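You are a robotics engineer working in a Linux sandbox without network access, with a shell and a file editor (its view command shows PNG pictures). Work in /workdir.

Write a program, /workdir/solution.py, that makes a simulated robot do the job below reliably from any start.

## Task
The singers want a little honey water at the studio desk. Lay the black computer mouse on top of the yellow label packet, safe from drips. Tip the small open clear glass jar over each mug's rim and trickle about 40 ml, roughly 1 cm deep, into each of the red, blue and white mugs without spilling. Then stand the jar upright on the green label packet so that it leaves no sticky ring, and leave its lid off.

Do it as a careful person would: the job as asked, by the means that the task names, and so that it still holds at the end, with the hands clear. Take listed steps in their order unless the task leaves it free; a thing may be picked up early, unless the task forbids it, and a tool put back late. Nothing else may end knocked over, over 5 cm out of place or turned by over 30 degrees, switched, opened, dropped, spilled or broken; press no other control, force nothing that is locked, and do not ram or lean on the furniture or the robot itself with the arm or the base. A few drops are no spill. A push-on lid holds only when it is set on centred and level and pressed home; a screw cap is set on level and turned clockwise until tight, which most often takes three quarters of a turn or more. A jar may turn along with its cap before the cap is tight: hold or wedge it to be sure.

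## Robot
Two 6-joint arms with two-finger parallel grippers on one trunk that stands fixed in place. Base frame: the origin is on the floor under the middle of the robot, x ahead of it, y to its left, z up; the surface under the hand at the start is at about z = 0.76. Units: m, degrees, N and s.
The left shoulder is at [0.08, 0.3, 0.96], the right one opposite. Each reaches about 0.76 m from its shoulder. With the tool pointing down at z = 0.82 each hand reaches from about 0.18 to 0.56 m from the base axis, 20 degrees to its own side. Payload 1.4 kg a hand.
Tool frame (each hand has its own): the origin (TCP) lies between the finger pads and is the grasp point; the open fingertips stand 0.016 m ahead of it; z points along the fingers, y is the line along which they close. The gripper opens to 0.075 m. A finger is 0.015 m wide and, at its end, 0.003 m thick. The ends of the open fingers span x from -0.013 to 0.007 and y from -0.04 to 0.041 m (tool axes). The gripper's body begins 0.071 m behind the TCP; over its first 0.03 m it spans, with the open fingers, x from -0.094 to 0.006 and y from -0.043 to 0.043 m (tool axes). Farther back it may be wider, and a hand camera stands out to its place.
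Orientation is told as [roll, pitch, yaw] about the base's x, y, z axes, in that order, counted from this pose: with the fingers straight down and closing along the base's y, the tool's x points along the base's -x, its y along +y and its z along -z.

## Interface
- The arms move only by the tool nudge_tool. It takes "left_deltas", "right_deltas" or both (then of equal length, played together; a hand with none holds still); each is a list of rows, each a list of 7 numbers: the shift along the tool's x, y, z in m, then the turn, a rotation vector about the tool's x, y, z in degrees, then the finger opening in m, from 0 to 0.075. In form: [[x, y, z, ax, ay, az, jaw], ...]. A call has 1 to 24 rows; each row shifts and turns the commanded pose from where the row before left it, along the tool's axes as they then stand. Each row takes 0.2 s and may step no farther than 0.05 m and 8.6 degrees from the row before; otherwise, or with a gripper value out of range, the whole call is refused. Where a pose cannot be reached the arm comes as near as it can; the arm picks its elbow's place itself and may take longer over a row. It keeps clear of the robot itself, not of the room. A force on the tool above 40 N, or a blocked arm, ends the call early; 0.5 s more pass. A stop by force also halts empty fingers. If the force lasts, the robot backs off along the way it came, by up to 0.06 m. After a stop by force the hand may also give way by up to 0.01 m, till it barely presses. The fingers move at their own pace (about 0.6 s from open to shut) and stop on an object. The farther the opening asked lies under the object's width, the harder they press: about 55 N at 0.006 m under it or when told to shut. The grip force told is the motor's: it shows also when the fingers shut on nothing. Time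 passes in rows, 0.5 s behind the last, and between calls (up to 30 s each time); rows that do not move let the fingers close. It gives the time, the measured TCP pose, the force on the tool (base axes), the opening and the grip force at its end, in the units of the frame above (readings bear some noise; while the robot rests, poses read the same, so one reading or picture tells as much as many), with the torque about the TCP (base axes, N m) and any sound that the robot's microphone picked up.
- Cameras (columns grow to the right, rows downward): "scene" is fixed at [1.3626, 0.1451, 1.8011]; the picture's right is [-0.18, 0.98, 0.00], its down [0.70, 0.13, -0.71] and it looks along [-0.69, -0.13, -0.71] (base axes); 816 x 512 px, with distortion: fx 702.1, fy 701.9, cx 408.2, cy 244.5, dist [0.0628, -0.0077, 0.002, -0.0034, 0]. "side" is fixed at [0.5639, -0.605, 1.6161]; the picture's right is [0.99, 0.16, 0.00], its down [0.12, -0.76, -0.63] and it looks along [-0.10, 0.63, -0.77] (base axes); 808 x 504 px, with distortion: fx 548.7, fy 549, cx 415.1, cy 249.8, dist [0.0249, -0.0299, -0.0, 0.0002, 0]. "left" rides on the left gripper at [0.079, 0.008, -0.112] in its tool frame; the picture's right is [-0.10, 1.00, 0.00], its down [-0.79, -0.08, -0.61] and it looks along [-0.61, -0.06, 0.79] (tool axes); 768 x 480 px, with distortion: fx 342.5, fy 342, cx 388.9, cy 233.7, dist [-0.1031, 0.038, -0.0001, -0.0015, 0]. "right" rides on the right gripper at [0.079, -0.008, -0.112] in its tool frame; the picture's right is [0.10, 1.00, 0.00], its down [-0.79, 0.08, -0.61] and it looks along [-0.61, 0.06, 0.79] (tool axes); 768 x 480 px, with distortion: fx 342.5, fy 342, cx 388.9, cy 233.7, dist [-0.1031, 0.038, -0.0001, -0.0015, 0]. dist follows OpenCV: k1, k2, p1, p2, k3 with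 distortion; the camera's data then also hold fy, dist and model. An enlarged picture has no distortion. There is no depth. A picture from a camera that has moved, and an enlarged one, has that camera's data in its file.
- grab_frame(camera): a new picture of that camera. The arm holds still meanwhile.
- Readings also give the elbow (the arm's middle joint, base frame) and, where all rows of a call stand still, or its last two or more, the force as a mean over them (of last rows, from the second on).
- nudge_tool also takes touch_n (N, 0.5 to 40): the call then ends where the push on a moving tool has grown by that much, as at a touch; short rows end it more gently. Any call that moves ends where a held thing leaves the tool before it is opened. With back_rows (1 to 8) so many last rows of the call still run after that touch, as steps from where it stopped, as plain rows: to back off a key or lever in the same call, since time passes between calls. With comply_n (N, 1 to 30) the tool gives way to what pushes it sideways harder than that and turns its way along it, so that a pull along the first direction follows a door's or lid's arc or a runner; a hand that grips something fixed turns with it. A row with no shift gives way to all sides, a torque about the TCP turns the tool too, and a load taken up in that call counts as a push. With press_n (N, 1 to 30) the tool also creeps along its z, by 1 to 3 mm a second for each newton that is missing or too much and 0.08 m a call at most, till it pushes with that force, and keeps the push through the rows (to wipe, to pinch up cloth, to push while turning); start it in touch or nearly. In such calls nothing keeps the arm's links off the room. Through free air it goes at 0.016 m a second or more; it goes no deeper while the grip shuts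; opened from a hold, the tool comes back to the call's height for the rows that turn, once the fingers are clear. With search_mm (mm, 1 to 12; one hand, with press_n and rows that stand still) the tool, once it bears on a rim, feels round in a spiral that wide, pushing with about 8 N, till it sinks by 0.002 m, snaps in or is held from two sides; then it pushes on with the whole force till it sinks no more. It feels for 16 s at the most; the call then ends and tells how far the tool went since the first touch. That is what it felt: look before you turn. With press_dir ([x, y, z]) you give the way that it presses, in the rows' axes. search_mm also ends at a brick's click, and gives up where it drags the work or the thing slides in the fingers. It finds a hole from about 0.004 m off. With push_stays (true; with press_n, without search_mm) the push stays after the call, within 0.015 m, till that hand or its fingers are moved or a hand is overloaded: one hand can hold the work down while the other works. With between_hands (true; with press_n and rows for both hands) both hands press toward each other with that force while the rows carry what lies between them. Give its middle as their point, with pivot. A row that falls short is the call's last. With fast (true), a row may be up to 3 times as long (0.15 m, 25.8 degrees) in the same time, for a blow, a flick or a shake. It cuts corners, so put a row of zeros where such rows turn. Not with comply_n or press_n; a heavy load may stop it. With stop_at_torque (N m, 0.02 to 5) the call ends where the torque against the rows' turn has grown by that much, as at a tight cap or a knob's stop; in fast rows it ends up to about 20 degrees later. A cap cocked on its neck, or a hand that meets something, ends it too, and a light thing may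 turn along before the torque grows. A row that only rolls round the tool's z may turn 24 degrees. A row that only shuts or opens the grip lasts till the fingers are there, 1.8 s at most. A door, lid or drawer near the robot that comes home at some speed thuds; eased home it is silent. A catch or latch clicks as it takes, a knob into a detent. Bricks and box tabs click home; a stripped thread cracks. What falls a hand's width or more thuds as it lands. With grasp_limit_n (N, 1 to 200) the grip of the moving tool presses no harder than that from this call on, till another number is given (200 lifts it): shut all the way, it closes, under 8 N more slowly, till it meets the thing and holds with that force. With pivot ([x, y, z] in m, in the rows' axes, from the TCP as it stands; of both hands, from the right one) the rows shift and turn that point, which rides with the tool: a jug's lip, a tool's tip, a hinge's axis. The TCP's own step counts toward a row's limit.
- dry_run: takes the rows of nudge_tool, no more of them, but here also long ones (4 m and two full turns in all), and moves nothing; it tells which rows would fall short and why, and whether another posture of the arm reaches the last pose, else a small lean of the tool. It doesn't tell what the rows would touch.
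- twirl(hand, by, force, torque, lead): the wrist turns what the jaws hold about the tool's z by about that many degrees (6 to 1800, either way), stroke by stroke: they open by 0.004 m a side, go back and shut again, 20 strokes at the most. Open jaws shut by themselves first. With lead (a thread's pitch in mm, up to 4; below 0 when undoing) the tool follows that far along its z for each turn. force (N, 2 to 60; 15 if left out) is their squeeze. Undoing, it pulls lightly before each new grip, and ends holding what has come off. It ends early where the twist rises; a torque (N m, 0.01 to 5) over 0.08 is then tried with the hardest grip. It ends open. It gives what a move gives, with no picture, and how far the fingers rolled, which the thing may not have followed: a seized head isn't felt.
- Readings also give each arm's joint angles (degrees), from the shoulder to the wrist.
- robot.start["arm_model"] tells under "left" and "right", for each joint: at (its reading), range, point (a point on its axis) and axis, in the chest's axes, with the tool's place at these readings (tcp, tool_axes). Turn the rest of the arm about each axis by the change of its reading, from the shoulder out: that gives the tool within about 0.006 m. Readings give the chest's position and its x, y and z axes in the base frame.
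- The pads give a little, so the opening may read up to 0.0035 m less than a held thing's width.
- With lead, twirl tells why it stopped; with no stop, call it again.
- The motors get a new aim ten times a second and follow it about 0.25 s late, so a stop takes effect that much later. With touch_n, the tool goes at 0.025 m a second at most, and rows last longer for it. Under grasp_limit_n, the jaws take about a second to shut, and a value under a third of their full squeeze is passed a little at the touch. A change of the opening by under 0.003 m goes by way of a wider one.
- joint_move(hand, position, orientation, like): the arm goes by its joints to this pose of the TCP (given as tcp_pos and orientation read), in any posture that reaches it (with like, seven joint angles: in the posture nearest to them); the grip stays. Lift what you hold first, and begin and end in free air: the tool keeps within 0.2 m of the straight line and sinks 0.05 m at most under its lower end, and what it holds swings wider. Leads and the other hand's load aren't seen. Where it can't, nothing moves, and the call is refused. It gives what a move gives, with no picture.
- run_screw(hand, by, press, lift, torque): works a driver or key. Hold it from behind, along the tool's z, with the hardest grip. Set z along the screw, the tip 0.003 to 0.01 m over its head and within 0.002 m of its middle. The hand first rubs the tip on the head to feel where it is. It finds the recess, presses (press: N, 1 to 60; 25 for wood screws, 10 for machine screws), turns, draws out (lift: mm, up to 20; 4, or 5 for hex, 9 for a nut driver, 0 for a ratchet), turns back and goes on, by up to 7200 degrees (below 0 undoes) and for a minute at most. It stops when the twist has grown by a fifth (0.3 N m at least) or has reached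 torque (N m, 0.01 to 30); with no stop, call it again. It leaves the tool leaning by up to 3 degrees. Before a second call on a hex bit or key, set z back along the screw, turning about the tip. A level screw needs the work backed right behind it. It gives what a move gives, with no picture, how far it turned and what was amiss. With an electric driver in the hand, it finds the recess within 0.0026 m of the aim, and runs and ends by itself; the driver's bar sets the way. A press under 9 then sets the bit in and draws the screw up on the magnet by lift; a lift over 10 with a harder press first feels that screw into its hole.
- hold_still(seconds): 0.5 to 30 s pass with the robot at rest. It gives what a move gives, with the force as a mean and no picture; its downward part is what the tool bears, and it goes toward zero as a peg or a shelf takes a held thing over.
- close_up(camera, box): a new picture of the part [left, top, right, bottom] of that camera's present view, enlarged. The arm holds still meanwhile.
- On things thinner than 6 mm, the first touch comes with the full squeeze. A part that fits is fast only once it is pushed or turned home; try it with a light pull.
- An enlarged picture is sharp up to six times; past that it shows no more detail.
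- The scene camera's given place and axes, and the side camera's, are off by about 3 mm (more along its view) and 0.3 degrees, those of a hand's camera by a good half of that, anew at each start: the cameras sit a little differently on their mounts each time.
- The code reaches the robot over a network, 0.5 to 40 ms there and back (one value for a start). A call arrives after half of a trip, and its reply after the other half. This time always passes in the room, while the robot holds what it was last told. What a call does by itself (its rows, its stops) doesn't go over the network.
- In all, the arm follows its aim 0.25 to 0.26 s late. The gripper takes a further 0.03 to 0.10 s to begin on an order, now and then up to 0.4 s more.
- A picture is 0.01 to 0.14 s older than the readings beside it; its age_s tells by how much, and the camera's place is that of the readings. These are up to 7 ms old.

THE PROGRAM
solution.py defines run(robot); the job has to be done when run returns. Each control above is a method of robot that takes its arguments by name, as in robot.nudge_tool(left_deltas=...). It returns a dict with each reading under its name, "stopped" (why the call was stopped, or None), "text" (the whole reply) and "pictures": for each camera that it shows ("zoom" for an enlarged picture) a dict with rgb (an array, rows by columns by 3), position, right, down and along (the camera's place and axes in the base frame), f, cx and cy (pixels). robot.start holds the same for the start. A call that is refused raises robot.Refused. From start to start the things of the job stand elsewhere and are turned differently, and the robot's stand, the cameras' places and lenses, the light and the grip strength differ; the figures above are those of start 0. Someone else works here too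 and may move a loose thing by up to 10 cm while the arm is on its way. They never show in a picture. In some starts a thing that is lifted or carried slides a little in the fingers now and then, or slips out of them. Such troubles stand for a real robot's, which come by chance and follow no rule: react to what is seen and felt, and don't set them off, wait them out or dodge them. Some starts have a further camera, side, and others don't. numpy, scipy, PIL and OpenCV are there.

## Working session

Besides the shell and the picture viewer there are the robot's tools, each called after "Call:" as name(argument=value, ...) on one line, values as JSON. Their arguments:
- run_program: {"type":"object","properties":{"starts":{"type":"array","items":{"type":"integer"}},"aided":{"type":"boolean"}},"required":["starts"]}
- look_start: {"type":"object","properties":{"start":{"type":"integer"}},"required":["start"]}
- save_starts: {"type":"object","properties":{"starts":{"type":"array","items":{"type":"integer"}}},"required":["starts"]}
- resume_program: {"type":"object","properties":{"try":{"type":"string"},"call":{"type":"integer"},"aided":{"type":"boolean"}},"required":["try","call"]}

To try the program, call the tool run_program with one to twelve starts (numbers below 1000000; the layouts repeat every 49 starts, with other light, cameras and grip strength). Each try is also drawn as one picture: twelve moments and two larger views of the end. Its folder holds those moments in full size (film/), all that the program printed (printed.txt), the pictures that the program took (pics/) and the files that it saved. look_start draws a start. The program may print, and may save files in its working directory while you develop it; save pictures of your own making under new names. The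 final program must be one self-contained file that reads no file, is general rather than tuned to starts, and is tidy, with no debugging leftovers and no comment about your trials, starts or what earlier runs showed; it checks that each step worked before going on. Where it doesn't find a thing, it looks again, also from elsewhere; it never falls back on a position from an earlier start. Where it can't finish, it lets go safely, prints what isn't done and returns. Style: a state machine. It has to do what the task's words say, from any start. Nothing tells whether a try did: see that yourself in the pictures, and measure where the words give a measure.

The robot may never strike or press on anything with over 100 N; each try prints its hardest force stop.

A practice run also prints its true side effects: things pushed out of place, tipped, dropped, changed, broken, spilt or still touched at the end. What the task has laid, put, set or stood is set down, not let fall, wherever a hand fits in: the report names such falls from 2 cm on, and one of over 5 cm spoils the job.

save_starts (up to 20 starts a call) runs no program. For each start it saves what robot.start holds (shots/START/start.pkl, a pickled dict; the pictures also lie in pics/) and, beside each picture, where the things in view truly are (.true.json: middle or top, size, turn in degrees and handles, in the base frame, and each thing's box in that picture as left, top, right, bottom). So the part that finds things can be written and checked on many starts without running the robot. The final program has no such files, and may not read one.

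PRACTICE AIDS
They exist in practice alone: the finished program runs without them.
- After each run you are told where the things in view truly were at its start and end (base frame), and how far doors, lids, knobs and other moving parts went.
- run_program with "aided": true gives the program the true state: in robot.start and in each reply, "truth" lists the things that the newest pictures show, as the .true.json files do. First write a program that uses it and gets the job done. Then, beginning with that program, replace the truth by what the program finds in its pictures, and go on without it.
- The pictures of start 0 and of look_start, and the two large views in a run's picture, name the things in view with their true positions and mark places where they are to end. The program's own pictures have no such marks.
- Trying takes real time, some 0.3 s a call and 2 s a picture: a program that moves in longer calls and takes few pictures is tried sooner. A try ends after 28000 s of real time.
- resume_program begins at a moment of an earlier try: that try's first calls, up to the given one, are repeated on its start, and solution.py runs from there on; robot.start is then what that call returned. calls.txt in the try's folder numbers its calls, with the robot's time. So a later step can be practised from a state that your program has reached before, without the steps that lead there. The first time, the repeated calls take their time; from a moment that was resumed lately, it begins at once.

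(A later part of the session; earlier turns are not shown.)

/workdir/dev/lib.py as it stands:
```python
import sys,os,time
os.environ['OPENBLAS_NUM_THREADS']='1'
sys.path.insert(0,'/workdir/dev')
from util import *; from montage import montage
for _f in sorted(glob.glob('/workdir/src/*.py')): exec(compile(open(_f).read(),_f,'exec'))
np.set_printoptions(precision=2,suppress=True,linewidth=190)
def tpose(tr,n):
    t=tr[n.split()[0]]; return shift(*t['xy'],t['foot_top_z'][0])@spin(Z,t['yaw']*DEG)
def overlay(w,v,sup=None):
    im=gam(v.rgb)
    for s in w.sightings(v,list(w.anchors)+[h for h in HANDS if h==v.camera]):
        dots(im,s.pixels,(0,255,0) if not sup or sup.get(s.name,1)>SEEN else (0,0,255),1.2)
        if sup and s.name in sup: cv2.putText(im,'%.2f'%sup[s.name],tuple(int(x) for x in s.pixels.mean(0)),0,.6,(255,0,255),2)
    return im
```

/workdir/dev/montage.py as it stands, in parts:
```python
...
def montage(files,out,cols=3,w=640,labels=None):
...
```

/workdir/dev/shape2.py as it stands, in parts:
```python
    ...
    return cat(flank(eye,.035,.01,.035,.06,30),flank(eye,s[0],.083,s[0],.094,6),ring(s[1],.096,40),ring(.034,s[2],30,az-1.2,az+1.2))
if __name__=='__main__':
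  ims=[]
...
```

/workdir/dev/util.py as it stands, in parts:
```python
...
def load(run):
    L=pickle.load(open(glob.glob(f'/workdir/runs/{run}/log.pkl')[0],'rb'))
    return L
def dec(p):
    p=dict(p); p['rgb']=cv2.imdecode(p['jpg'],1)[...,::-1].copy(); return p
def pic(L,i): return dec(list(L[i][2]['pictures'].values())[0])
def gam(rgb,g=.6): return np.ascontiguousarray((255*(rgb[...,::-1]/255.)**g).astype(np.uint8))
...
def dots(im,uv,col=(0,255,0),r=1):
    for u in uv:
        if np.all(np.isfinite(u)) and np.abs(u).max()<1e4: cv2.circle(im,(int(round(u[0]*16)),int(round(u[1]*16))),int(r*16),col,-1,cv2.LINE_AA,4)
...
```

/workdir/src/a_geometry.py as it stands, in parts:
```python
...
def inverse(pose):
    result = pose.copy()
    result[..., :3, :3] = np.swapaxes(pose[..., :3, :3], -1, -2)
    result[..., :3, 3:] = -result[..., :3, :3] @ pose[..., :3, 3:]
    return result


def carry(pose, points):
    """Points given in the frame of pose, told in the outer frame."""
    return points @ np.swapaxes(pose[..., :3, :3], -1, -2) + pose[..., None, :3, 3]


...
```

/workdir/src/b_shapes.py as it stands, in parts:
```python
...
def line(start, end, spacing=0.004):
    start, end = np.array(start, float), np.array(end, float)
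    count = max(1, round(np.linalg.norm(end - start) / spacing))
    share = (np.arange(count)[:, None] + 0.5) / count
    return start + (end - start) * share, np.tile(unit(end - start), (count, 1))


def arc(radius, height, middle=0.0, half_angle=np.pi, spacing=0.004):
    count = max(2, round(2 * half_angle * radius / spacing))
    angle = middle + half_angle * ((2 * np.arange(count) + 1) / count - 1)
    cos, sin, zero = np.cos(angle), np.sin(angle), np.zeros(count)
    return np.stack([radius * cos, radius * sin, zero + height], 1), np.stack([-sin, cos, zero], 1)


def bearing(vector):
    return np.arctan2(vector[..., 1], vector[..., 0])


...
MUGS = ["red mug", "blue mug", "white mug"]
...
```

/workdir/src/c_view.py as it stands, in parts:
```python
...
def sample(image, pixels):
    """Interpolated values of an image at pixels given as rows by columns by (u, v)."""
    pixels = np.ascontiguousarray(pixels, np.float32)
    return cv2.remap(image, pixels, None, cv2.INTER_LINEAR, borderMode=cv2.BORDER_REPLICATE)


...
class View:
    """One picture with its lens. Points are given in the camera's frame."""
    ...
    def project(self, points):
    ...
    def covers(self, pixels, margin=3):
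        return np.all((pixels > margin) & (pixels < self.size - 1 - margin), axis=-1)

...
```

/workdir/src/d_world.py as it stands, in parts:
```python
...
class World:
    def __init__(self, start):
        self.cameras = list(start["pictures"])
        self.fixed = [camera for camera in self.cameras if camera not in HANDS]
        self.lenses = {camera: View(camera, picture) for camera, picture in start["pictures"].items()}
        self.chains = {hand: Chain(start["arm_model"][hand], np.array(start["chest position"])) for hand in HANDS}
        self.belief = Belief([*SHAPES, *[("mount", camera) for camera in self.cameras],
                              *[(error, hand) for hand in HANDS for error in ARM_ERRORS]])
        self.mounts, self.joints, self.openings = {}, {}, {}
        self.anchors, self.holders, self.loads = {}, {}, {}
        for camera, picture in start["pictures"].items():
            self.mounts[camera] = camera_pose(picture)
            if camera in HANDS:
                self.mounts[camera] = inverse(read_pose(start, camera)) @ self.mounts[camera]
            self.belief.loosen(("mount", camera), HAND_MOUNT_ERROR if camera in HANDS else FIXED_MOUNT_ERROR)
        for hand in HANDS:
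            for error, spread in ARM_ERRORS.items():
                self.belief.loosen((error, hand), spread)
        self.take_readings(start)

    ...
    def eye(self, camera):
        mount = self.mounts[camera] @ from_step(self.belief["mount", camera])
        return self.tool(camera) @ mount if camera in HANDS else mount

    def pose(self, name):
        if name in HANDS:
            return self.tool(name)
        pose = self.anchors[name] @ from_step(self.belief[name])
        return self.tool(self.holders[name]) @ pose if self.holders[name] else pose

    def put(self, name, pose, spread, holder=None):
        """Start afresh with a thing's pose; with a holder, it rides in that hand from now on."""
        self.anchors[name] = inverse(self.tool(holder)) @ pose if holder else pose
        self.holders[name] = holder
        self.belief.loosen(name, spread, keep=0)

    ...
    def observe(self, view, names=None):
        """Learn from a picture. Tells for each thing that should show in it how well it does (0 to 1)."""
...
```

```bash
cd /workdir; for s in 0 49 98 147 196 245; do head -2 runs/008_start$s/printed.txt | tr '\n' ' '; stat -c %y runs/008_start$s/log.pkl; done; stat -c '%n %y' /tmp/var*; cat > dev/p.sh <<'E'
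#!/bin/bash
sed "s/'//g;s/array(//g;s/  */ /g;s/\. / /g;s/\[ /[/g;s/: /:/g;s/0\././g" /workdir/runs/$1/printed.txt | grep -v '^ *$'
E
sed -i 's#;s/0\\././g##' dev/p.sh; chmod +x dev/p.sh; dev/p.sh 008_start98 | sed -n 3,62p; echo; dev/p.sh 008_start196 | sed -n 12,30p
```

```text
/workdir/runs/008_start0 VARIANT 4 0 22 2.5 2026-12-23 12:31:50.918770537 +0000
/workdir/runs/008_start49 VARIANT 5 15 22 9 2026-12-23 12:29:49.886775972 +0000
/workdir/runs/008_start98 VARIANT 3 15 22 2.5 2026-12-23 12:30:16.078774796 +0000
/workdir/runs/008_start147 VARIANT 1 60 25 9 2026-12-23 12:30:25.570774370 +0000
/workdir/runs/008_start196 VARIANT 0 60 25 2.5 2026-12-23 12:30:54.194773084 +0000
/workdir/runs/008_start245 VARIANT 2 30 22 2.5 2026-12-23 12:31:15.038772148 +0000
/tmp/var0 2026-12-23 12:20:28.042801204 +0000
/tmp/var1 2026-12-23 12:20:29.054801159 +0000
/tmp/var2 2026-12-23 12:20:30.187410042 +0000
/tmp/var3 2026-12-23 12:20:30.514801093 +0000
/tmp/var4 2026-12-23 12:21:12.178799222 +0000
/tmp/var5 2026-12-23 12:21:12.938799188 +0000
1 l 1.7 err [-0.2 0.4 -1.1] dq [0.1 0.2 0.1 -0 0 0.1] trim [0 -0 0 -0 0 0.] 0.075 
2 r 3.2 err [-0.7 0.1 -0.8] dq [0 0 0.2 0 -0 0 ] trim [0 0 -0 -0 0 0.] 0.075 
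3 r 6.8 err [-1 -0.1 -1.2] dq [0 0.2 -0.1 0.3 0.1 -0.1] trim [-0 -0 -0 -0.1 -0 0 ] 0.075 
 look 4 right {r:0.9, b:0.88, g:0.96, j:0.88, y:0.94, w:0.93} lean 0.0 [(0, [0.2, -0.1, 0 ]))]
5 r 9.9 err [-0.1 -1.3 -1 ] dq [-0.2 0.1 0.2 -0.3 0.1 0 ] trim [0 -0.1 -0.1 -0.1 -0.1 0 ] 0.075 
 look 6 right {r:0.64, b:0.64, j:0.82, g:0.75, w:0.58, y:0.94} lean 0.0 [(0, [0.2, -0.3, 0.1]))]
7 r 12.1 err [1.9 0.5 3.5] dq [-0.2 -0.3 -0.1 -0.2 0.2 0 ] trim [0.1 -0 -0 0 -0.2 0 ] 0.075 
 look 8 right {r:0.66, b:0.7, j:0.8, g:0.78} lean 0.0 [(0, [0.1, -0.4, 0.1]))]
9 r 13.5 err [-0.4 0.5 -0.1] dq [0.1 -0 -0 0.2 -0 -0.1] trim [0.1 0 -0 -0.1 -0.2 0 ] 0.075 
 look 10 right {r:0.67, b:0.7, j:0.84, g:0.71} lean 0.0 [(0, [0.1, -0.4, 0.2]))]
11 r 15.5 err [-0.5 -0.5 0.7] dq [0.1 -0.2 0.2 -0 -0.2 0.1] trim [0 0.1 -0.1 -0.1 -0.1 0 ] 0.075 
 look 12 right {r:0.61, b:0.64, j:0.82} lean 0.0 [(0, [0.1, -0.4, 0.2]))]
13 r 17.4 err [0.3 -0 -0.3] dq [0 0.1 -0.1 -0 -0.1 0 ] trim [0 0.1 -0.1 -0.1 -0.1 0 ] 0.0689 
 look 14 right {r:0.67, b:0.66, j:0.88} lean 0.2 [(0, [-0.2, -0.7, 0.4]))]
15 r 21.6 err [-8.8 -5.3 -17.7] dq [-0.1 0.2 0.5 3.4 0.4 -0.2] trim [0 0.1 -0.3 -0 -0.1 0 ] 0.0689 
 look 16 right {r:0.83, b:0.84, g:0.91} lean 4.3 [(4, [0.8, -1.1, -1 ]))]
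18 r 24.9 err [-0.1 1.8 3.5] dq [0.2 -0.2 0.2 -0.7 -0.2 0.3] trim [-0.1 0.1 -0.5 0.3 0 -0.1] 0.0689 
 look 19 right {r:0.81} lean 0.4 [(0, [-1.3, -0.3, 0.9]))]
20 r 28.8 err [1.7 2 4.4] dq [-0.1 -0.1 -0.5 0.3 0.2 -0.3] trim [-0 0.1 -0.2 0.2 -0.1 -0 ] 0.0689 
 look 21 right {r:0.93, m:0.9} lean 52.5 [(52, [-0.4, -0.9, 0 ]))]
22 r 30.3 err [-0.1 0.6 -0.2] dq [0.1 0.1 -0.4 0.6 -0.1 0 ] trim [-0.1 0.1 -0.1 -0.1 -0.1 -0 ] 0.0689 
 look 23 right {r:0.94, m:0.89} lean 54.1 [(54, [-0.4, -1.1, -0.4]))]
 lip over rim 0.04877834133485315
24 r 36.0 err [1.5 2.2 6.6] dq [0.1 -0.2 -0.1 -0.9 -0.2 -0.1] trim [-0.1 0.1 -0 0.1 -0 0 ] 0.0689 
 look 26 right {r:0.93, g:0.97, m:0.9} lean 66.9 [(67, [-0.4, -0.9, 0.8]))]
27 r 38.3 err [0.6 0.6 3.1] dq [0 -0.1 -0.2 -0 -0.2 -0.1] trim [-0.1 0.2 -0.1 0.1 0 0.1] 0.0689 
 look 31 right {r:0.9, g:0.94} lean 69.2 [(69, [-0.5, -0.6, 0.1]))]
32 r 46.4 err [-0 0.1 3 ] dq [0 -0.3 0.2 -0.2 -0.1 -0 ] trim [-0.1 0.3 -0.2 0.2 0 0.1] 0.0689 
 look 33 right {r:0.81} lean 0.4 [(0, [-1.7, -0.7, 0.8]))]
35 r 52.1 err [-2.1 -2.9 -3.3] dq [-0.2 -0.1 0.5 0.4 0.2 -0.2] trim [-0 0.3 -0.4 0 -0.1 0.1] 0.0689 
 look 36 right {g:0.98, b:0.82} lean 0.4 [(1, [-0.3, -2.9, 2.2]))]
37 r 56.5 err [1.7 1.9 0.9] dq [0 -0.1 -0.3 -0 0.4 0.3] trim [-0.1 0.3 -0.2 0.1 -0.2 0 ] 0.0689 
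 look 38 right {b:0.86} lean 61.6 [(61, [0.6, -1.3, -0.2]))]
39 r 58.2 err [-1.7 0.4 -1.1] dq [0.2 -0 0.3 -0.1 -0.4 -0.1] trim [-0.1 0.3 -0.4 0.1 -0.1 -0 ] 0.0689 
 look 40 right {b:0.86} lean 64.2 [(64, [0.3, -1.3, 0.3]))]
 lip over rim 0.03983314267365157
41 r 63.7 err [0.3 1.3 1.5] dq [0.2 -0 -0 -0.2 -0.3 -0 ] trim [-0.2 0.3 -0.3 0.2 0 -0 ] 0.0689 
 look 43 right {b:0.85} lean 75.6 [(75, [0.2, -1.7, -0 ]))]
44 r 65.5 err [-0.1 0.2 0.6] dq [0 -0.2 0 0.1 0.1 0.2] trim [-0.2 0.4 -0.3 0.2 0 -0.1] 0.0689 
 look 48 right {b:0.85} lean 77.3 [(77, [-1 , -2.1, 0.7]))]
49 r 73.4 err [0.6 -1.6 1.2] dq [-0.1 -0.2 -0 0.2 -0.1 0.1] trim [-0.2 0.5 -0.3 0.2 0 -0.1] 0.0689 
 look 50 right {g:0.99, b:0.74} lean 0.2 [(0, [-0.8, -1.2, 0.3]))]
52 r 77.2 err [-0.8 0.1 1.2] dq [0.1 -0.5 -0.2 1 -0 -0.1] trim [-0.2 0.7 -0.3 -0.3 0.1 -0.1] 0.0689 
 look 53 right {g:0.9, r:0.74, w:0.79} lean 0.2 [(0, [-0.4, -0.9, 0.7]))]
54 r 82.2 err [-0.6 -0.3 -4.4] dq [0.1 0.7 0.1 -0.5 0.2 -0.1] trim [-0.3 0.4 -0.4 -0.1 0 0 ] 0.0689 
 look 55 right {w:0.94} lean 70.5 [(70, [0.8, -2.6, 0.3]))]
56 r 83.6 err [-1.6 0.1 -2.8] dq [0.1 0.1 0.1 0.6 -0.1 0.4] trim [-0.3 0.3 -0.4 -0.3 0 -0.1] 0.0689 
 look 57 right {w:0.97} lean 71.9 [(72, [0.1, -1.9, 0.3]))]
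 lip over rim 0.03253388844922722
58 r 89.2 err [2.4 1.9 2.5] dq [0.2 0.3 -0.4 -1.2 -0.3 -0.2] trim [-0.4 0.2 -0.2 0.1 0.2 -0.1] 0.0689 
 look 60 right {w:0.94} lean 83.9 [(84, [0.6, -1.7, 0.4]))]
61 r 91.3 err [-1.5 -0.1 -0.1] dq [0 -0.4 0.3 0.4 0 0.2] trim [-0.4 0.3 -0.3 -0.1 0.2 -0.2] 0.0686 
 look 65 right {w:0.88} lean 86.0 [(86, [-0.4, -1.8, 1.4]))]
66 r 99.1 err [0.4 -0.8 -0.1] dq [-0 -0.2 -0.3 0.5 -0.3 -0.3] trim [-0.4 0.3 -0.2 -0.2 0.3 -0.1] 0.0686 
 look 67 right {g:0.88, w:0.83, r:0.75} lean 0.2 [(0, [-0.4, -1.8, 0.4]))]
70 r 106.7 err [0.7 -1.6 -1.2] dq [-0.1 -0.3 0.7 -0.7 -0 0.2] trim [-0.4 0.4 -0.5 0 0.3 -0.1] 0.0686 
 look 71 right {} lean 0.2 [(0, [-2.2, -0.9, 2.8]))]
72 r 109.4 err [-1.4 -2.4 -3.8] dq [-0.1 -0.1 0.7 -0.1 -0.1 -0.1] trim [-0.4 0.6 -0.8 0.1 0.3 -0.1] 0.0686 
 look 73 right {g:1.0} lean 0.9 [(1, [-0.7, -1 , -0.1]))]
74 r 111.0 err [0.9 0.2 0.1] dq [0 0.3 -0.5 0.2 -0.2 -0 ] trim [-0.3 0.5 -0.6 0 0.3 -0 ] 0.0686 

 look 10 right {r:0.71, b:0.7, j:0.86, g:0.72} lean 0.0 [(0, [0.2, -0.3, -0 ]))]
11 r 15.4 err [-0.3 -0.8 0.4] dq [0.1 -0 0.4 -0.8 -0.2 -0.1] trim [0 -0 -0.2 -0.3 -0.1 0.1] 0.0749 
 look 12 right {r:0.7, b:0.65, j:0.92} lean 0.0 [(0, [0.2, -0.3, -0 ]))]
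13 r 17.2 err [1.1 0.4 0.3] dq [0 -0.1 -0.5 0.9 -0.1 0.1] trim [0 -0 -0.3 -0.2 -0.1 0.1] 0.0689 
 look 14 right {r:0.69, b:0.68, j:0.93} lean 1.4 [(0, [-1 , -0.7, -0.3]))]
15 r 21.4 err [-6.5 -3.9 -12.7] dq [-0.2 0.2 0.1 2.9 0.7 -0.2] trim [0 -0.1 -0.4 0 -0.1 0.1] 0.0689 
 look 16 right {r:0.85, b:0.92} lean 2.0 [(3, [0.5, -1.7, 0.4]))]
18 r 25.0 err [1.5 -1.1 4.1] dq [-0 -0.4 0.2 -0.3 -0.3 0.4] trim [-0 0 -0.5 0.1 0.1 -0 ] 0.0689 
 look 19 right {m:0.83} lean 0.5 [(2, [-0.8, -2 , -3.1]))]
20 r 28.9 err [-1.1 2.1 5.7] dq [-0.1 -1.1 1.5 -1 0.7 -0.1] trim [0 0.6 -1.1 0.6 -0.2 -0.1] 0.0689 
 look 21 right {y:0.98, g:1.0, r:0.82, m:0.76} lean 51.0 [(53, [-0.8, 0 , -0 ]))]
22 r 31.1 err [0.3 -0.1 -3 ] dq [-0 1.3 -2 1 0 0.1] trim [0.1 0.4 -0.8 0.5 -0.4 -0.1] 0.0689 
 look 23 right {y:0.96, g:1.0, r:0.71} lean 54.2 [(56, [-1.4, -0.1, -0.3]))]
 lip over rim 0.043668197922503205
25 r 37.9 err [-32.6 -29.9 -47.9] dq [-0 0 8.8 -0 -0 -0.6] trim [0.1 0.3 -0.7 0.2 -0.4 0.1] 0.0683 
 look 27 right {g:0.99, y:0.95} lean 72.3 [(53, [-3 , -3 , 3.3]))]
28 r 42.4 err [-31.2 -27.3 -39.7] dq [0 -0.2 7.3 -0.3 0.3 0 ] trim [0.1 0.3 0 0.1 -0.5 0 ] 0.0675 
 look 32 right {g:0.99, y:0.97} lean 72.8 [(52, [-3.5, -2.8, 4.3]))]
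33 r 50.6 err [-0.6 -1.2 -7.3] dq [-0 0.9 -0.8 1.2 -0.3 -0.3] trim [0.1 -0 0.3 -0.4 -0.4 0.1] 0.0675 
```

```bash
cd /workdir && for s in 245 147 49 0; do echo == $s; dev/p.sh 008_start$s | awk '/look/ && $2>13 {sub(/.*lean/,$2":"); gsub(/[\[\]()]/,""); printf "%s | ",$0} /^[0-9]/ {n=split($0,a,"]"); if (a[n]!=p) printf "<%s:%s> ",$1,a[n]; p=a[n]}'; echo; done
```

```text
== 245
<1: 0.0751 > <13: 0.0687 > 14: 0.5 0, 0.2, -0.8, 0.1 | <14::14: 0.5 0, 0.2, -0.8, 0.1> <15: 0.0687 > 16: 4.0 4, 1.4, -0.8, -0.4 | <16::16: 4.0 4, 1.4, -0.8, -0.4> <18: 0.0687 > 19: 0.5 0, -0.2, 1.3, 1.1 | <19::19: 0.5 0, -0.2, 1.3, 1.1> <20: 0.0687 > 21: 52.0 52, -1 , -2.5, 0.2 | <21::21: 52.0 52, -1 , -2.5, 0.2> <22: 0.0687 > 23: 54.2 54, -1.2, -2.6, -0.1 | <23::23: 54.2 54, -1.2, -2.6, -0.1> <24: 0.0677 > 26: 66.9 66, -1.5, -2.4, 0.1 | <26::26: 66.9 66, -1.5, -2.4, 0.1> <27: 0.0677 > 31: 69.4 69, -1.1, -2.1, 0.7 | <31::31: 69.4 69, -1.1, -2.1, 0.7> <32: 0.0673 > 33: 0.7 4, -0.2, -2.5, 6.6 | <33::33: 0.7 4, -0.2, -2.5, 6.6> <35: 0.0673 > 36: 0.4 3, 0 , -1.3, 7.4 | <36::36: 0.4 3, 0 , -1.3, 7.4> <37: 0.0673 > 38: 61.7 59, -0.8, 3.9, 4.4 | <38::38: 61.7 59, -0.8, 3.9, 4.4> <39: 0.0673 > 40: 64.0 62, -1.1, 4.2, 4.4 | <40::40: 64.0 62, -1.1, 4.2, 4.4> <41: 0.0673 > 43: 75.2 73, -1.3, 4.7, 4.2 | <43::43: 75.2 73, -1.3, 4.7, 4.2> <44: 0.0673 > 48: 78.3 76, -1.5, 5.2, 4.5 | <48::48: 78.3 76, -1.5, 5.2, 4.5> <49: 0.0673 > 50: 0.2 3, -0.1, -1.4, 7.8 | <50::50: 0.2 3, -0.1, -1.4, 7.8> <52: 0.067 > 53: 0.6 5, 0.9, -2.7, 11.6 | <53::53: 0.6 5, 0.9, -2.7, 11.6> <54: 0.067 > 55: 69.9 66, 0.5, 7.4, 6.1 | <55::55: 69.9 66, 0.5, 7.4, 6.1> <56: 0.067 > 57: 71.9 69, 1.1, 7.8, 5.8 | <57::57: 71.9 69, 1.1, 7.8, 5.8> <58: 0.067 > 60: 83.8 80, 0.1, 8.3, 5.1 | <60::60: 83.8 80, 0.1, 8.3, 5.1> <61: 0.067 > 65: 86.0 82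, -0 , 8.9, 4.3 | <65::65: 86.0 82, -0 , 8.9, 4.3> <66: 0.0639 > 67: 0.7 10, -0.2, -3.5, 16.3 | <67::67: 0.7 10, -0.2, -3.5, 16.3> <70: 0.0 stopped in row 4 (right hand):the held thing left the tool; the commanded pose is now the measured one > 71: 2.1 96, 34.9, 101.9, 143  | <71::71: 2.1 96, 34.9, 101.9, 143 > <72: 0.0 > 73: 0.4 90, 43.1, 121.8, 45.5 | <73::73: 0.4 90, 43.1, 121.8, 45.5> <74: 0.0 > 77: 3.5 90, 38.5, 126.6, 11.4 | <77::77: 3.5 90, 38.5, 126.6, 11.4> <78: 0.0751 > 79: 0.0 90, 36 , 116.3, 33.1 | <79::79: 0.0 90, 36 , 116.3, 33.1> <81: 0.0751 > 84: 0.0 90, 36 , 116.3, 33.1 | <84::84: 0.0 90, 36 , 116.3, 33.1> <86: 0.0751 > 87: 0.0 90, 36 , 116.3, 33.1 | <87::87: 0.0 90, 36 , 116.3, 33.1> <89: 0.0751 > 91: 0.0 90, 36 , 116.4, 33.1 | <91::91: 0.0 90, 36 , 116.4, 33.1> <93: 0.0751 > 
== 147
<1: 0.0749 > <13: 0.0686 > 14: 1.7 0, -0.3, -0.8, 0.1 | <14::14: 1.7 0, -0.3, -0.8, 0.1> <15: 0.0686 > 16: 1.7 4, 0.8, -0.9, 0.1 | <16::16: 1.7 4, 0.8, -0.9, 0.1> <18: 0.0686 > 19: 0.6 2, 0.1, 1 , -1.3 | <19::19: 0.6 2, 0.1, 1 , -1.3> <20: 0.0686 > 21: 51.2 53, -0.9, 1.3, -0.1 | <21::21: 51.2 53, -0.9, 1.3, -0.1> <22: 0.0686 > 23: 56.7 58, -1 , 1.2, 0  | <23::23: 56.7 58, -1 , 1.2, 0 > <24: 0.0683 > 26: 72.5 63, -2.3, -0 , 2.1 | <26::26: 72.5 63, -2.3, -0 , 2.1> <27: 0.0683 > 31: 73.9 64, -2.3, -0.7, 3  | <31::31: 73.9 64, -2.3, -0.7, 3 > <32: 0.0683 > 33: 1.0 12, -2.5, -2.5, -1.6 | <33::33: 1.0 12, -2.5, -2.5, -1.6> <35: 0.0683 > 36: 0.1 12, -1.3, -2.3, 0.9 | <36::36: 0.1 12, -1.3, -2.3, 0.9> <37: 0.0683 > 38: 60.7 52, -1 , -0.3, -2.3 | <38::38: 60.7 52, -1 , -0.3, -2.3> <39: 0.0683 > 40: 64.1 55, -1.5, -0 , -3.5 | <40::40: 64.1 55, -1.5, -0 , -3.5> <41: 0.0683 > 43: 75.0 66, -1.1, -1.8, -0.6 | <43::43: 75.0 66, -1.1, -1.8, -0.6> <44: 0.0683 > 48: 77.4 68, -0.2, -1.2, 0.8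 | <48::48: 77.4 68, -0.2, -1.2, 0.8> <49: 0.0683 > 50: 1.2 11, -1.8, -2.8, 0.8 | <50::50: 1.2 11, -1.8, -2.8, 0.8> <52: 0.0683 > 53: 0.9 12, -1.8, -3.7, 2.1 | <53::53: 0.9 12, -1.8, -3.7, 2.1> <54: 0.0683 > 55: 69.6 60, -1.7, -2.2, 0.7 | <55::55: 69.6 60, -1.7, -2.2, 0.7> <56: 0.0683 > 57: 71.9 62, -2.1, -1.8, 0.8 | <57::57: 71.9 62, -2.1, -1.8, 0.8> <58: 0.0683 > 60: 84.0 74, -2.2, -1 , 1.1 | <60::60: 84.0 74, -2.2, -1 , 1.1> <61: 0.0683 > 65: 86.1 76, -2.3, -1.6, 1.6 | <65::65: 86.1 76, -2.3, -1.6, 1.6> <66: 0.0683 > 67: 0.7 11, -0.9, -3.4, 2.8 | <67::67: 0.7 11, -0.9, -3.4, 2.8> <70: 0.068 > 71: 8.6 5, -2.1, -0.1, 1.4 | <71::71: 8.6 5, -2.1, -0.1, 1.4> <72: 0.068 > 73: 1.4 9, -2.7, -1 , 0.7 | <73::73: 1.4 9, -2.7, -1 , 0.7> <74: 0.068 > 77: 1.6 12, -3 , -1.5, 0.6 | <77::77: 1.6 12, -3 , -1.5, 0.6> <78: 0.0749 > 79: 0.0 0, -3.6, -1.7, -0.1 | <79::79: 0.0 0, -3.6, -1.7, -0.1> <81: 0.0749 > 84: 0.0 0, -3.6, -1.7, -0.1 | <84::84: 0.0 0, -3.6, -1.7, -0.1> <86: 0.0749 > 87: 0.0 0, -2.1, -1 , 0  | <87::87: 0.0 0, -2.1, -1 , 0 > <89: 0.0749 > 91: 0.0 0, -0.6, 0 , 0  | <91::91: 0.0 0, -0.6, 0 , 0 > <93: 0.0749 > 
== 49
<1: 0.0749 > <13: 0.0688 > 14: 1.3 0, -0.6, -1 , 0.3 | <14::14: 1.3 0, -0.6, -1 , 0.3> <15: 0.0688 > 16: 2.9 4, 0.5, -0.8, -0  | <16::16: 2.9 4, 0.5, -0.8, -0 > <18: 0.0688 > 19: 0.9 1, -0.3, -0 , 1.4 | <19::19: 0.9 1, -0.3, -0 , 1.4> <20: 0.0688 > 21: 52.4 53, -0.9, -1.6, 0.1 | <21::21: 52.4 53, -0.9, -1.6, 0.1> <22: 0.0688 > 23: 54.1 54, -1 , -1.5, 0.5 | <23::23: 54.1 54, -1 , -1.5, 0.5> <24: 0.0688 > 26: 66.9 67, -0.9, -2.2, 0.4 | <26::26: 66.9 67, -0.9, -2.2, 0.4> <27: 0.0688 > 31: 68.9 69, -1.7, -1.9, -0.4 | <31::31: 68.9 69, -1.7, -1.9, -0.4> <32: 0.0688 > 33: 1.1 1, 0.3, -2.6, 1  | <33::33: 1.1 1, 0.3, -2.6, 1 > <35: 0.0688 > 36: 0.3 1, 0.6, -1.7, 1.5 |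 <36::36: 0.3 1, 0.6, -1.7, 1.5> <37: 0.0688 > 38: 61.8 62, -0.6, -1.5, -0  | <38::38: 61.8 62, -0.6, -1.5, -0 > <39: 0.0688 > 40: 63.9 64, -1.1, -1.6, 0.4 | <40::40: 63.9 64, -1.1, -1.6, 0.4> <41: 0.0688 > 43: 75.8 76, -1.3, -1.5, 0.5 | <43::43: 75.8 76, -1.3, -1.5, 0.5> <44: 0.0688 > 48: 77.3 77, -1 , -2 , 0.4 | <48::48: 77.3 77, -1 , -2 , 0.4> <49: 0.0688 > 50: 1.0 1, -0.3, -2.7, 1.3 | <50::50: 1.0 1, -0.3, -2.7, 1.3> <52: 0.0688 > 53: 0.1 2, 1.2, -2.2, 1.7 | <53::53: 0.1 2, 1.2, -2.2, 1.7> <54: 0.0688 > 55: 69.9 70, -0.6, -2.1, 0.4 | <55::55: 69.9 70, -0.6, -2.1, 0.4> <56: 0.0688 > 57: 72.0 72, -0.2, -1.8, 1.2 | <57::57: 72.0 72, -0.2, -1.8, 1.2> <58: 0.0688 > 60: 84.5 85, -0.7, -1.5, 2.2 | <60::60: 84.5 85, -0.7, -1.5, 2.2> <61: 0.0688 > 65: 85.9 86, -1 , -1.7, 1.6 | <65::65: 85.9 86, -1 , -1.7, 1.6> <66: 0.0688 > 67: 0.4 1, 0.4, -2.5, 2.6 | <67::67: 0.4 1, 0.4, -2.5, 2.6> <70: 0.0688 > 71: 0.1 2, -2.2, 0 , 3.8 | <71::71: 0.1 2, -2.2, 0 , 3.8> <72: 0.0688 > 73: 0.3 2, -1.3, -1 , 0.6 | <73::73: 0.3 2, -1.3, -1 , 0.6> <74: 0.0688 > 77: 0.7 1, -2 , -0.5, 0.6 | <77::77: 0.7 1, -2 , -0.5, 0.6> <78: 0.0749 > 79: 0.0 0, -0.4, -0.1, -0.1 | <79::79: 0.0 0, -0.4, -0.1, -0.1> <81: 0.0749 > 84: 0.0 0, 0.5, 0.1, -0  | <84::84: 0.0 0, 0.5, 0.1, -0 > <86: 0.0749 > 87: 0.0 0, 0.7, 0.5, 0.1 | <87::87: 0.0 0, 0.7, 0.5, 0.1> <89: 0.0749 > 91: 0.0 0, 0.3, 0.2, 0.1 | <91::91: 0.0 0, 0.3, 0.2, 0.1> <93: 0.0749 > 
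== 0
<1: 0.075 > <13: 0.0687 > 14: 0.7 0, -0.2, -1 , 0.1 | <14::14: 0.7 0, -0.2, -1 , 0.1> <15: 0.0687 > 16: 3.6 4, 1.2, -1 , -1.2 | <16::16: 3.6 4, 1.2, -1 , -1.2> <18: 0.0687 > 19: 0.3 1, -0.4, 1.5, 1.6 | <19::19: 0.3 1, -0.4, 1.5, 1.6> <20: 0.0687 > 21: 52.6 52, 0.5, -0.8, -1.2 | <21::21: 52.6 52, 0.5, -0.8, -1.2> <22: 0.0687 > 23: 53.9 53, 1 , -1.4, -1.2 | <23::23: 53.9 53, 1 , -1.4, -1.2> <24: 0.0687 > 26: 67.1 66, -0.1, -0.5, 0.2 | <26::26: 67.1 66, -0.1, -0.5, 0.2> <27: 0.0687 > 31: 69.6 69, 0.4, -1.1, 0  | <31::31: 69.6 69, 0.4, -1.1, 0 > <32: 0.0685 > 33: 0.8 0, 1 , -1.7, 1.4 | <33::33: 0.8 0, 1 , -1.7, 1.4> <35: 0.0685 > 36: 0.8 2, 0.6, -2.8, 0.1 | <36::36: 0.8 2, 0.6, -2.8, 0.1> <37: 0.0685 > 38: 61.4 61, 0.2, -2.4, -1.2 | <38::38: 61.4 61, 0.2, -2.4, -1.2> <39: 0.0685 > 40: 64.1 64, 0.2, -3.1, -0.9 | <40::40: 64.1 64, 0.2, -3.1, -0.9> <41: 0.0685 > 43: 75.7 75, 0.2, -2.4, 0.3 | <43::43: 75.7 75, 0.2, -2.4, 0.3> <44: 0.0685 > 48: 77.7 77, 0.4, -2.2, -0.6 | <48::48: 77.7 77, 0.4, -2.2, -0.6> <49: 0.0685 > 50: 0.7 1, 0.1, -2.9, -0.3 | <50::50: 0.7 1, 0.1, -2.9, -0.3> <52: 0.0685 > 53: 0.4 1, 0.4, -1.5, 0.6 | <53::53: 0.4 1, 0.4, -1.5, 0.6> <54: 0.0685 > 55: 70.3 69, 1 , -2.5, 0  | <55::55: 70.3 69, 1 , -2.5, 0 > <56: 0.0685 > 57: 72.1 71, 1.9, -2.3, -0.7 | <57::57: 72.1 71, 1.9, -2.3, -0.7> <58: 0.0685 > 60: 85.5 85, 1.9, -1.6, -0.1 | <60::60: 85.5 85, 1.9, -1.6, -0.1> <61: 0.0685 > 65: 87.1 86, 1.8, -2.1, 0.5 | <65::65: 87.1 86, 1.8, -2.1, 0.5> <66: 0.0678 > 67: 3.6 4, 0.7, -1.6, 0.2 | <67::67: 3.6 4, 0.7, -1.6, 0.2> <70: 0.0678 > 71: 2.9 3, 0.1, 0.3, 3  | <71::71: 2.9 3, 0.1, 0.3, 3 > <72: 0.0678 > 73: 2.2 2, 0.1, -0.7, -0.3 | <73::73: 2.2 2, 0.1, -0.7, -0.3> <74: 0.0678 > 77: 0.4 1, 0.4, -0.1, 0.1 | <77::77: 0.4 1, 0.4, -0.1, 0.1> <78: 0.075 > 79: 0.0 0, 0.6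, -0.7, -0  | <79::79: 0.0 0, 0.6, -0.7, -0 > <81: 0.075 > 84: 0.0 0, 0.9, -0.6, 0  | <84::84: 0.0 0, 0.9, -0.6, 0 > <86: 0.075 > 87: 0.0 0, 0.9, -0.1, 0.1 | <87::87: 0.0 0, 0.9, -0.1, 0.1> <89: 0.075 > 91: 0.0 0, 0.5, -0.2, 0.1 | <91::91: 0.0 0, 0.5, -0.2, 0.1> <93: 0.075 > 
```

```bash
cd /workdir && cat > dev/v3.py <<'E'
from lib import *
ims=[];lb=[]
for s in(0,98,49,245):
    L=load(f'008_start{s}'); ix=[i for i,(n,k,r) in enumerate(L) if n=='close_up' and k['camera']=='scene']
    for i in (ix[0],ix[1],ix[3],ix[6]): ims.append(gam(pic(L,i)['rgb'],.55)[100:,100:750]); lb.append(f'{s} {i}')
montage(ims,'out/m1.png',4,490,lb)
E
python3 dev/v3.py
```

```text
(no output)
```

View /workdir/out/m1.png

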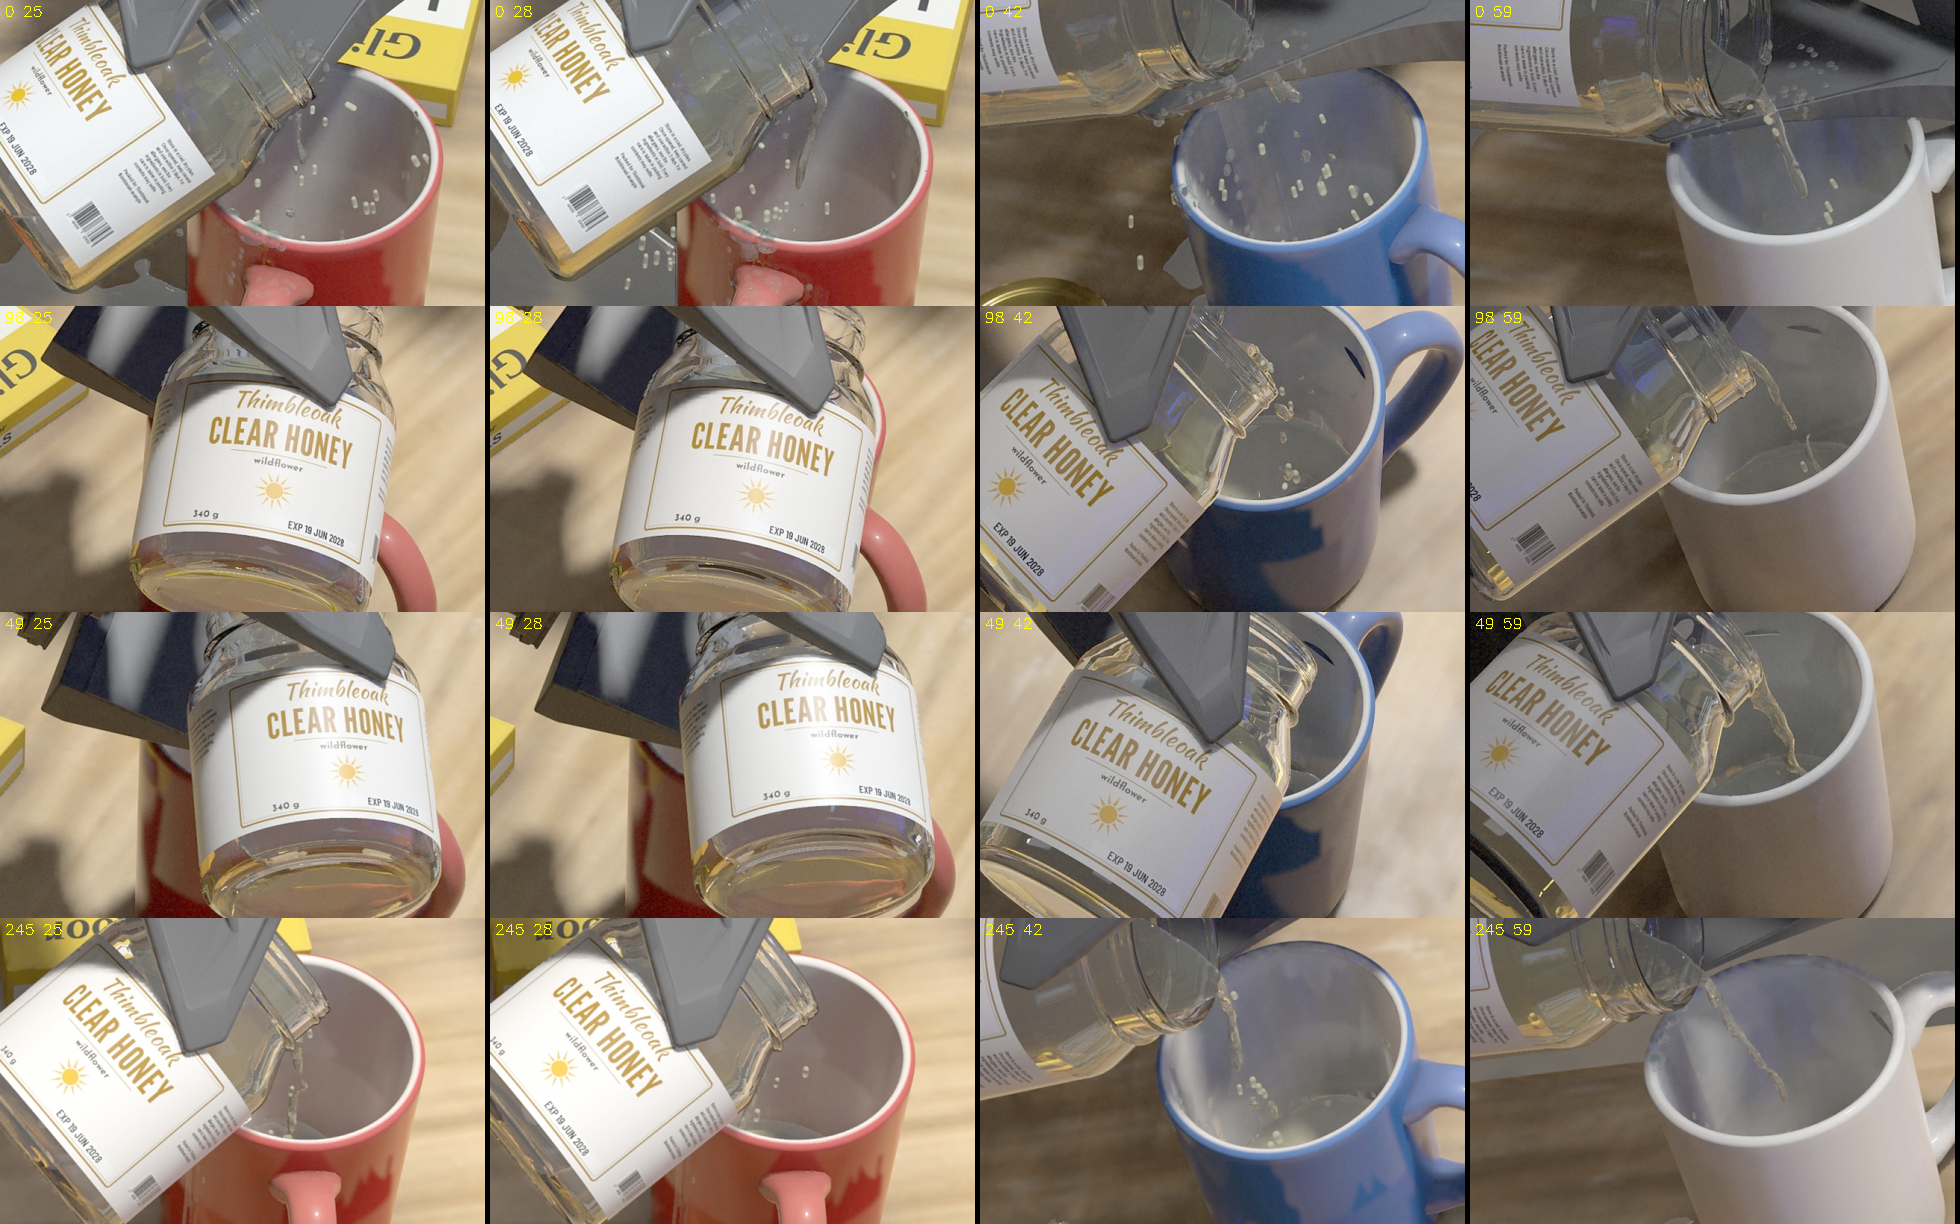

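```bash
cd /workdir && cat > dev/v3.py <<'E'
from lib import *
ims=[];lb=[]
for s in(98,49,245):
    L=load(f'008_start{s}'); ix=[i for i,(n,k,r) in enumerate(L) if n=='close_up' and i>82]
    for i in ix[3:]+ix[:1]:
        v=View('x',pic(L,i)); d=L[i][2]['dbg']; im=gam(v.rgb,.55); name=(MUGS[::-1]+MUGS)[ix.index(i)]
        st=dict(L[0][2]); st['pictures']={c:dec(p) for c,p in st['pictures'].items()}; w=World(st); w.mounts['side']=d['eye']; v.camera='side'; w.put(name,d['poses'][name],[1e-4]*6)
        w.hidden=lambda v,p,o=None:~v.covers(v.project(carry(inverse(w.eye('side')),p))); w.observe(v)
        T=inverse(w.eye('side'))@w.pose(name); far=bearing(inverse(T)[:3,3])+np.pi
        for z in(.005,.01,.015,.02,.025): dots(im,v.project(carry(T,arc(.0355,z,far,.5,.009)[0])),(0,255,0) if z!=.015 else (0,0,255),.9)
        ims.append(im); lb.append(f'{s} {i}')
montage(ims,'out/m1.png',4,500,lb)
E
python3 dev/v3.py
```

```text
(no output)
```

View /workdir/out/m1.png

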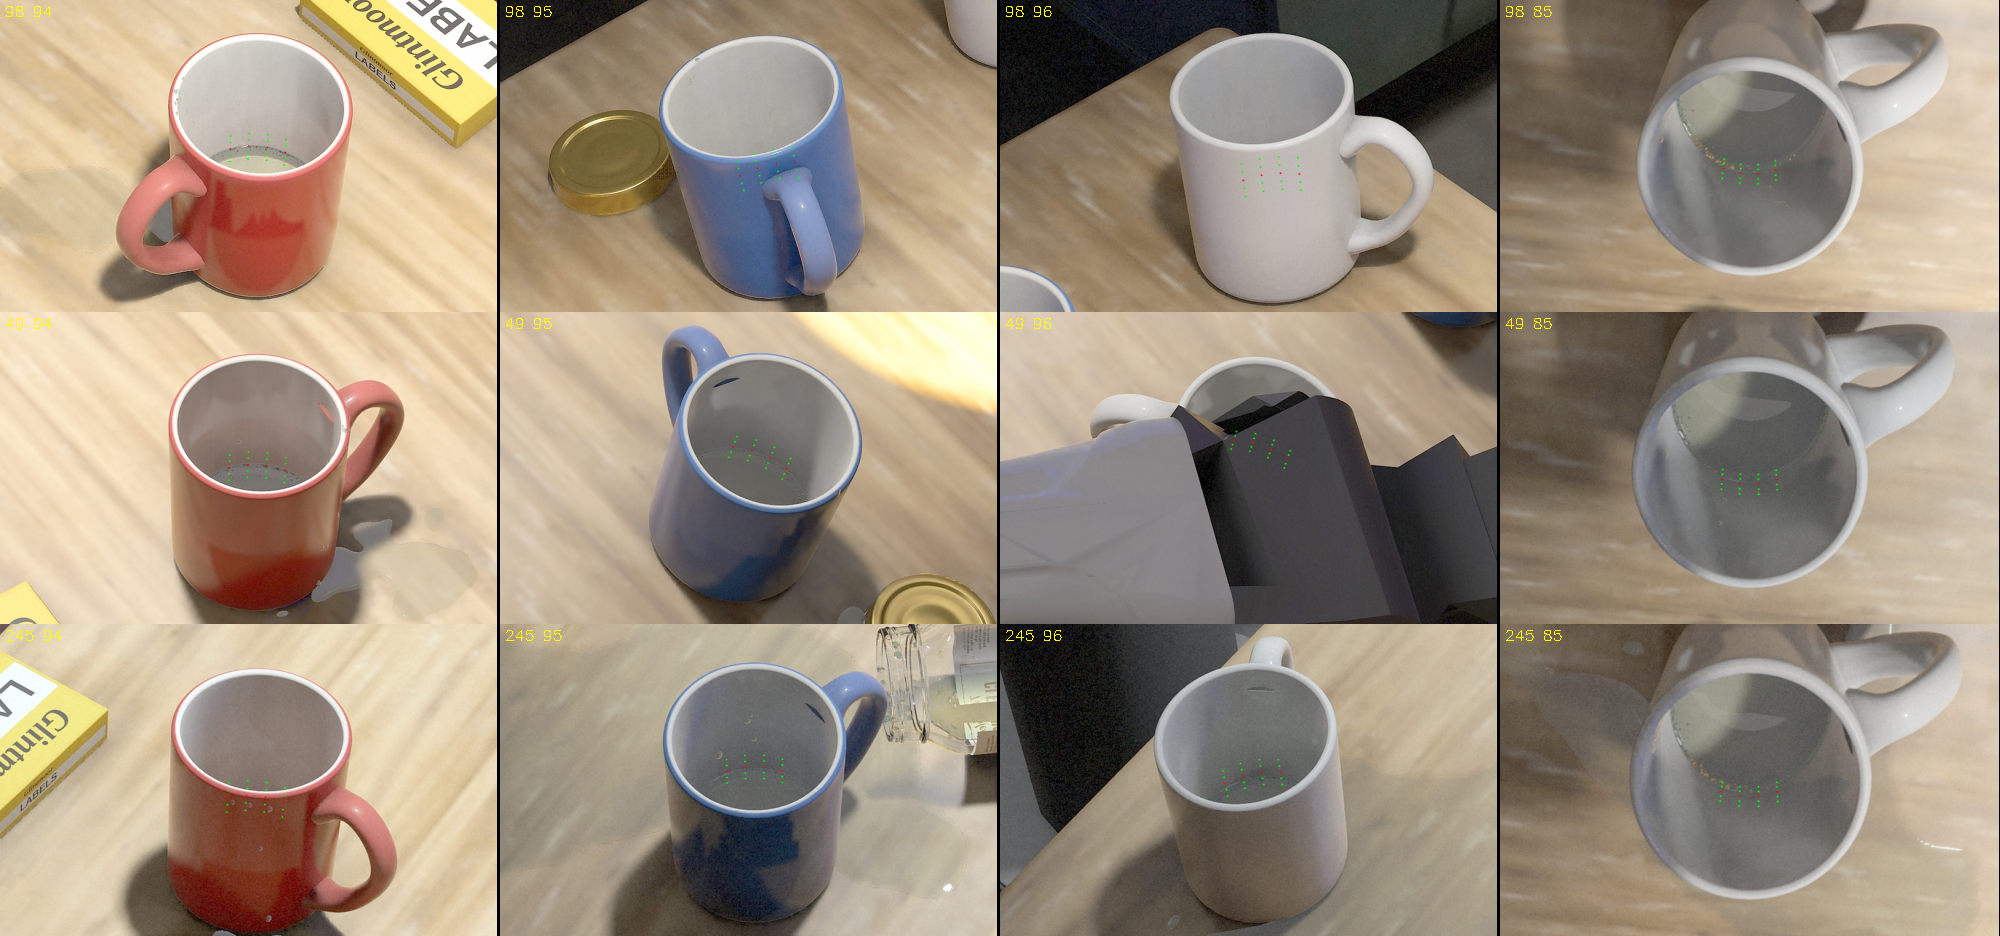

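```bash
cd /workdir && cat > dev/v6.py <<'E'
from lib import *
def unroll(v,T,r=.0335,half=1.35):
    near=bearing(inverse(T)[:3,3]); z,a=np.meshgrid(np.arange(.07,-.002,-.0002),near+np.linspace(-half,half,240),indexing='ij')
    im=gam(sample(v.rgb,v.project(carry(T,np.stack([r*np.cos(a),r*np.sin(a),z],-1).reshape(-1,3))).reshape(*z.shape,2)),.7)
    for k in range(0,70,5): y=int((70-k)*5); cv2.line(im,(0,y),(10 if k%10 else 20,y),(0,255,0)); cv2.line(im,(230 if k%10 else 220,y),(240,y),(0,255,0)); k%10 or cv2.putText(im,str(k),(22,y+4),0,.4,(0,255,0))
    return im
if __name__=='__main__':
  rows=[]
  for ss in((98,49),(0,245)):
    ims=[]
    for s in ss:
      L=load(f'008_start{s}')
      for i in [i for i,(n,k,r) in enumerate(L) if n=='close_up' and k['camera']=='right'][:4]:
        v=View('side',pic(L,i)); d=L[i][2]['dbg']
        st=dict(L[0][2]); st['pictures']={c:dec(p) for c,p in st['pictures'].items()}; w=World(st); w.mounts['side']=d['eye']; w.put('jar',d['poses']['jar'],[1e-3,1e-3,4e-3,.02,.02,1e-4])
        w.hidden=lambda v,p,o=None:~v.covers(v.project(carry(inverse(w.eye('side')),p))); w.observe(v)
        ims.append(unroll(v,inverse(w.eye('side'))@w.pose('jar')))
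    rows.append(np.hstack(ims))
  cv2.imwrite('out/m1.png',np.vstack(rows))
E
python3 dev/v6.py
```

```text
(no output)
```

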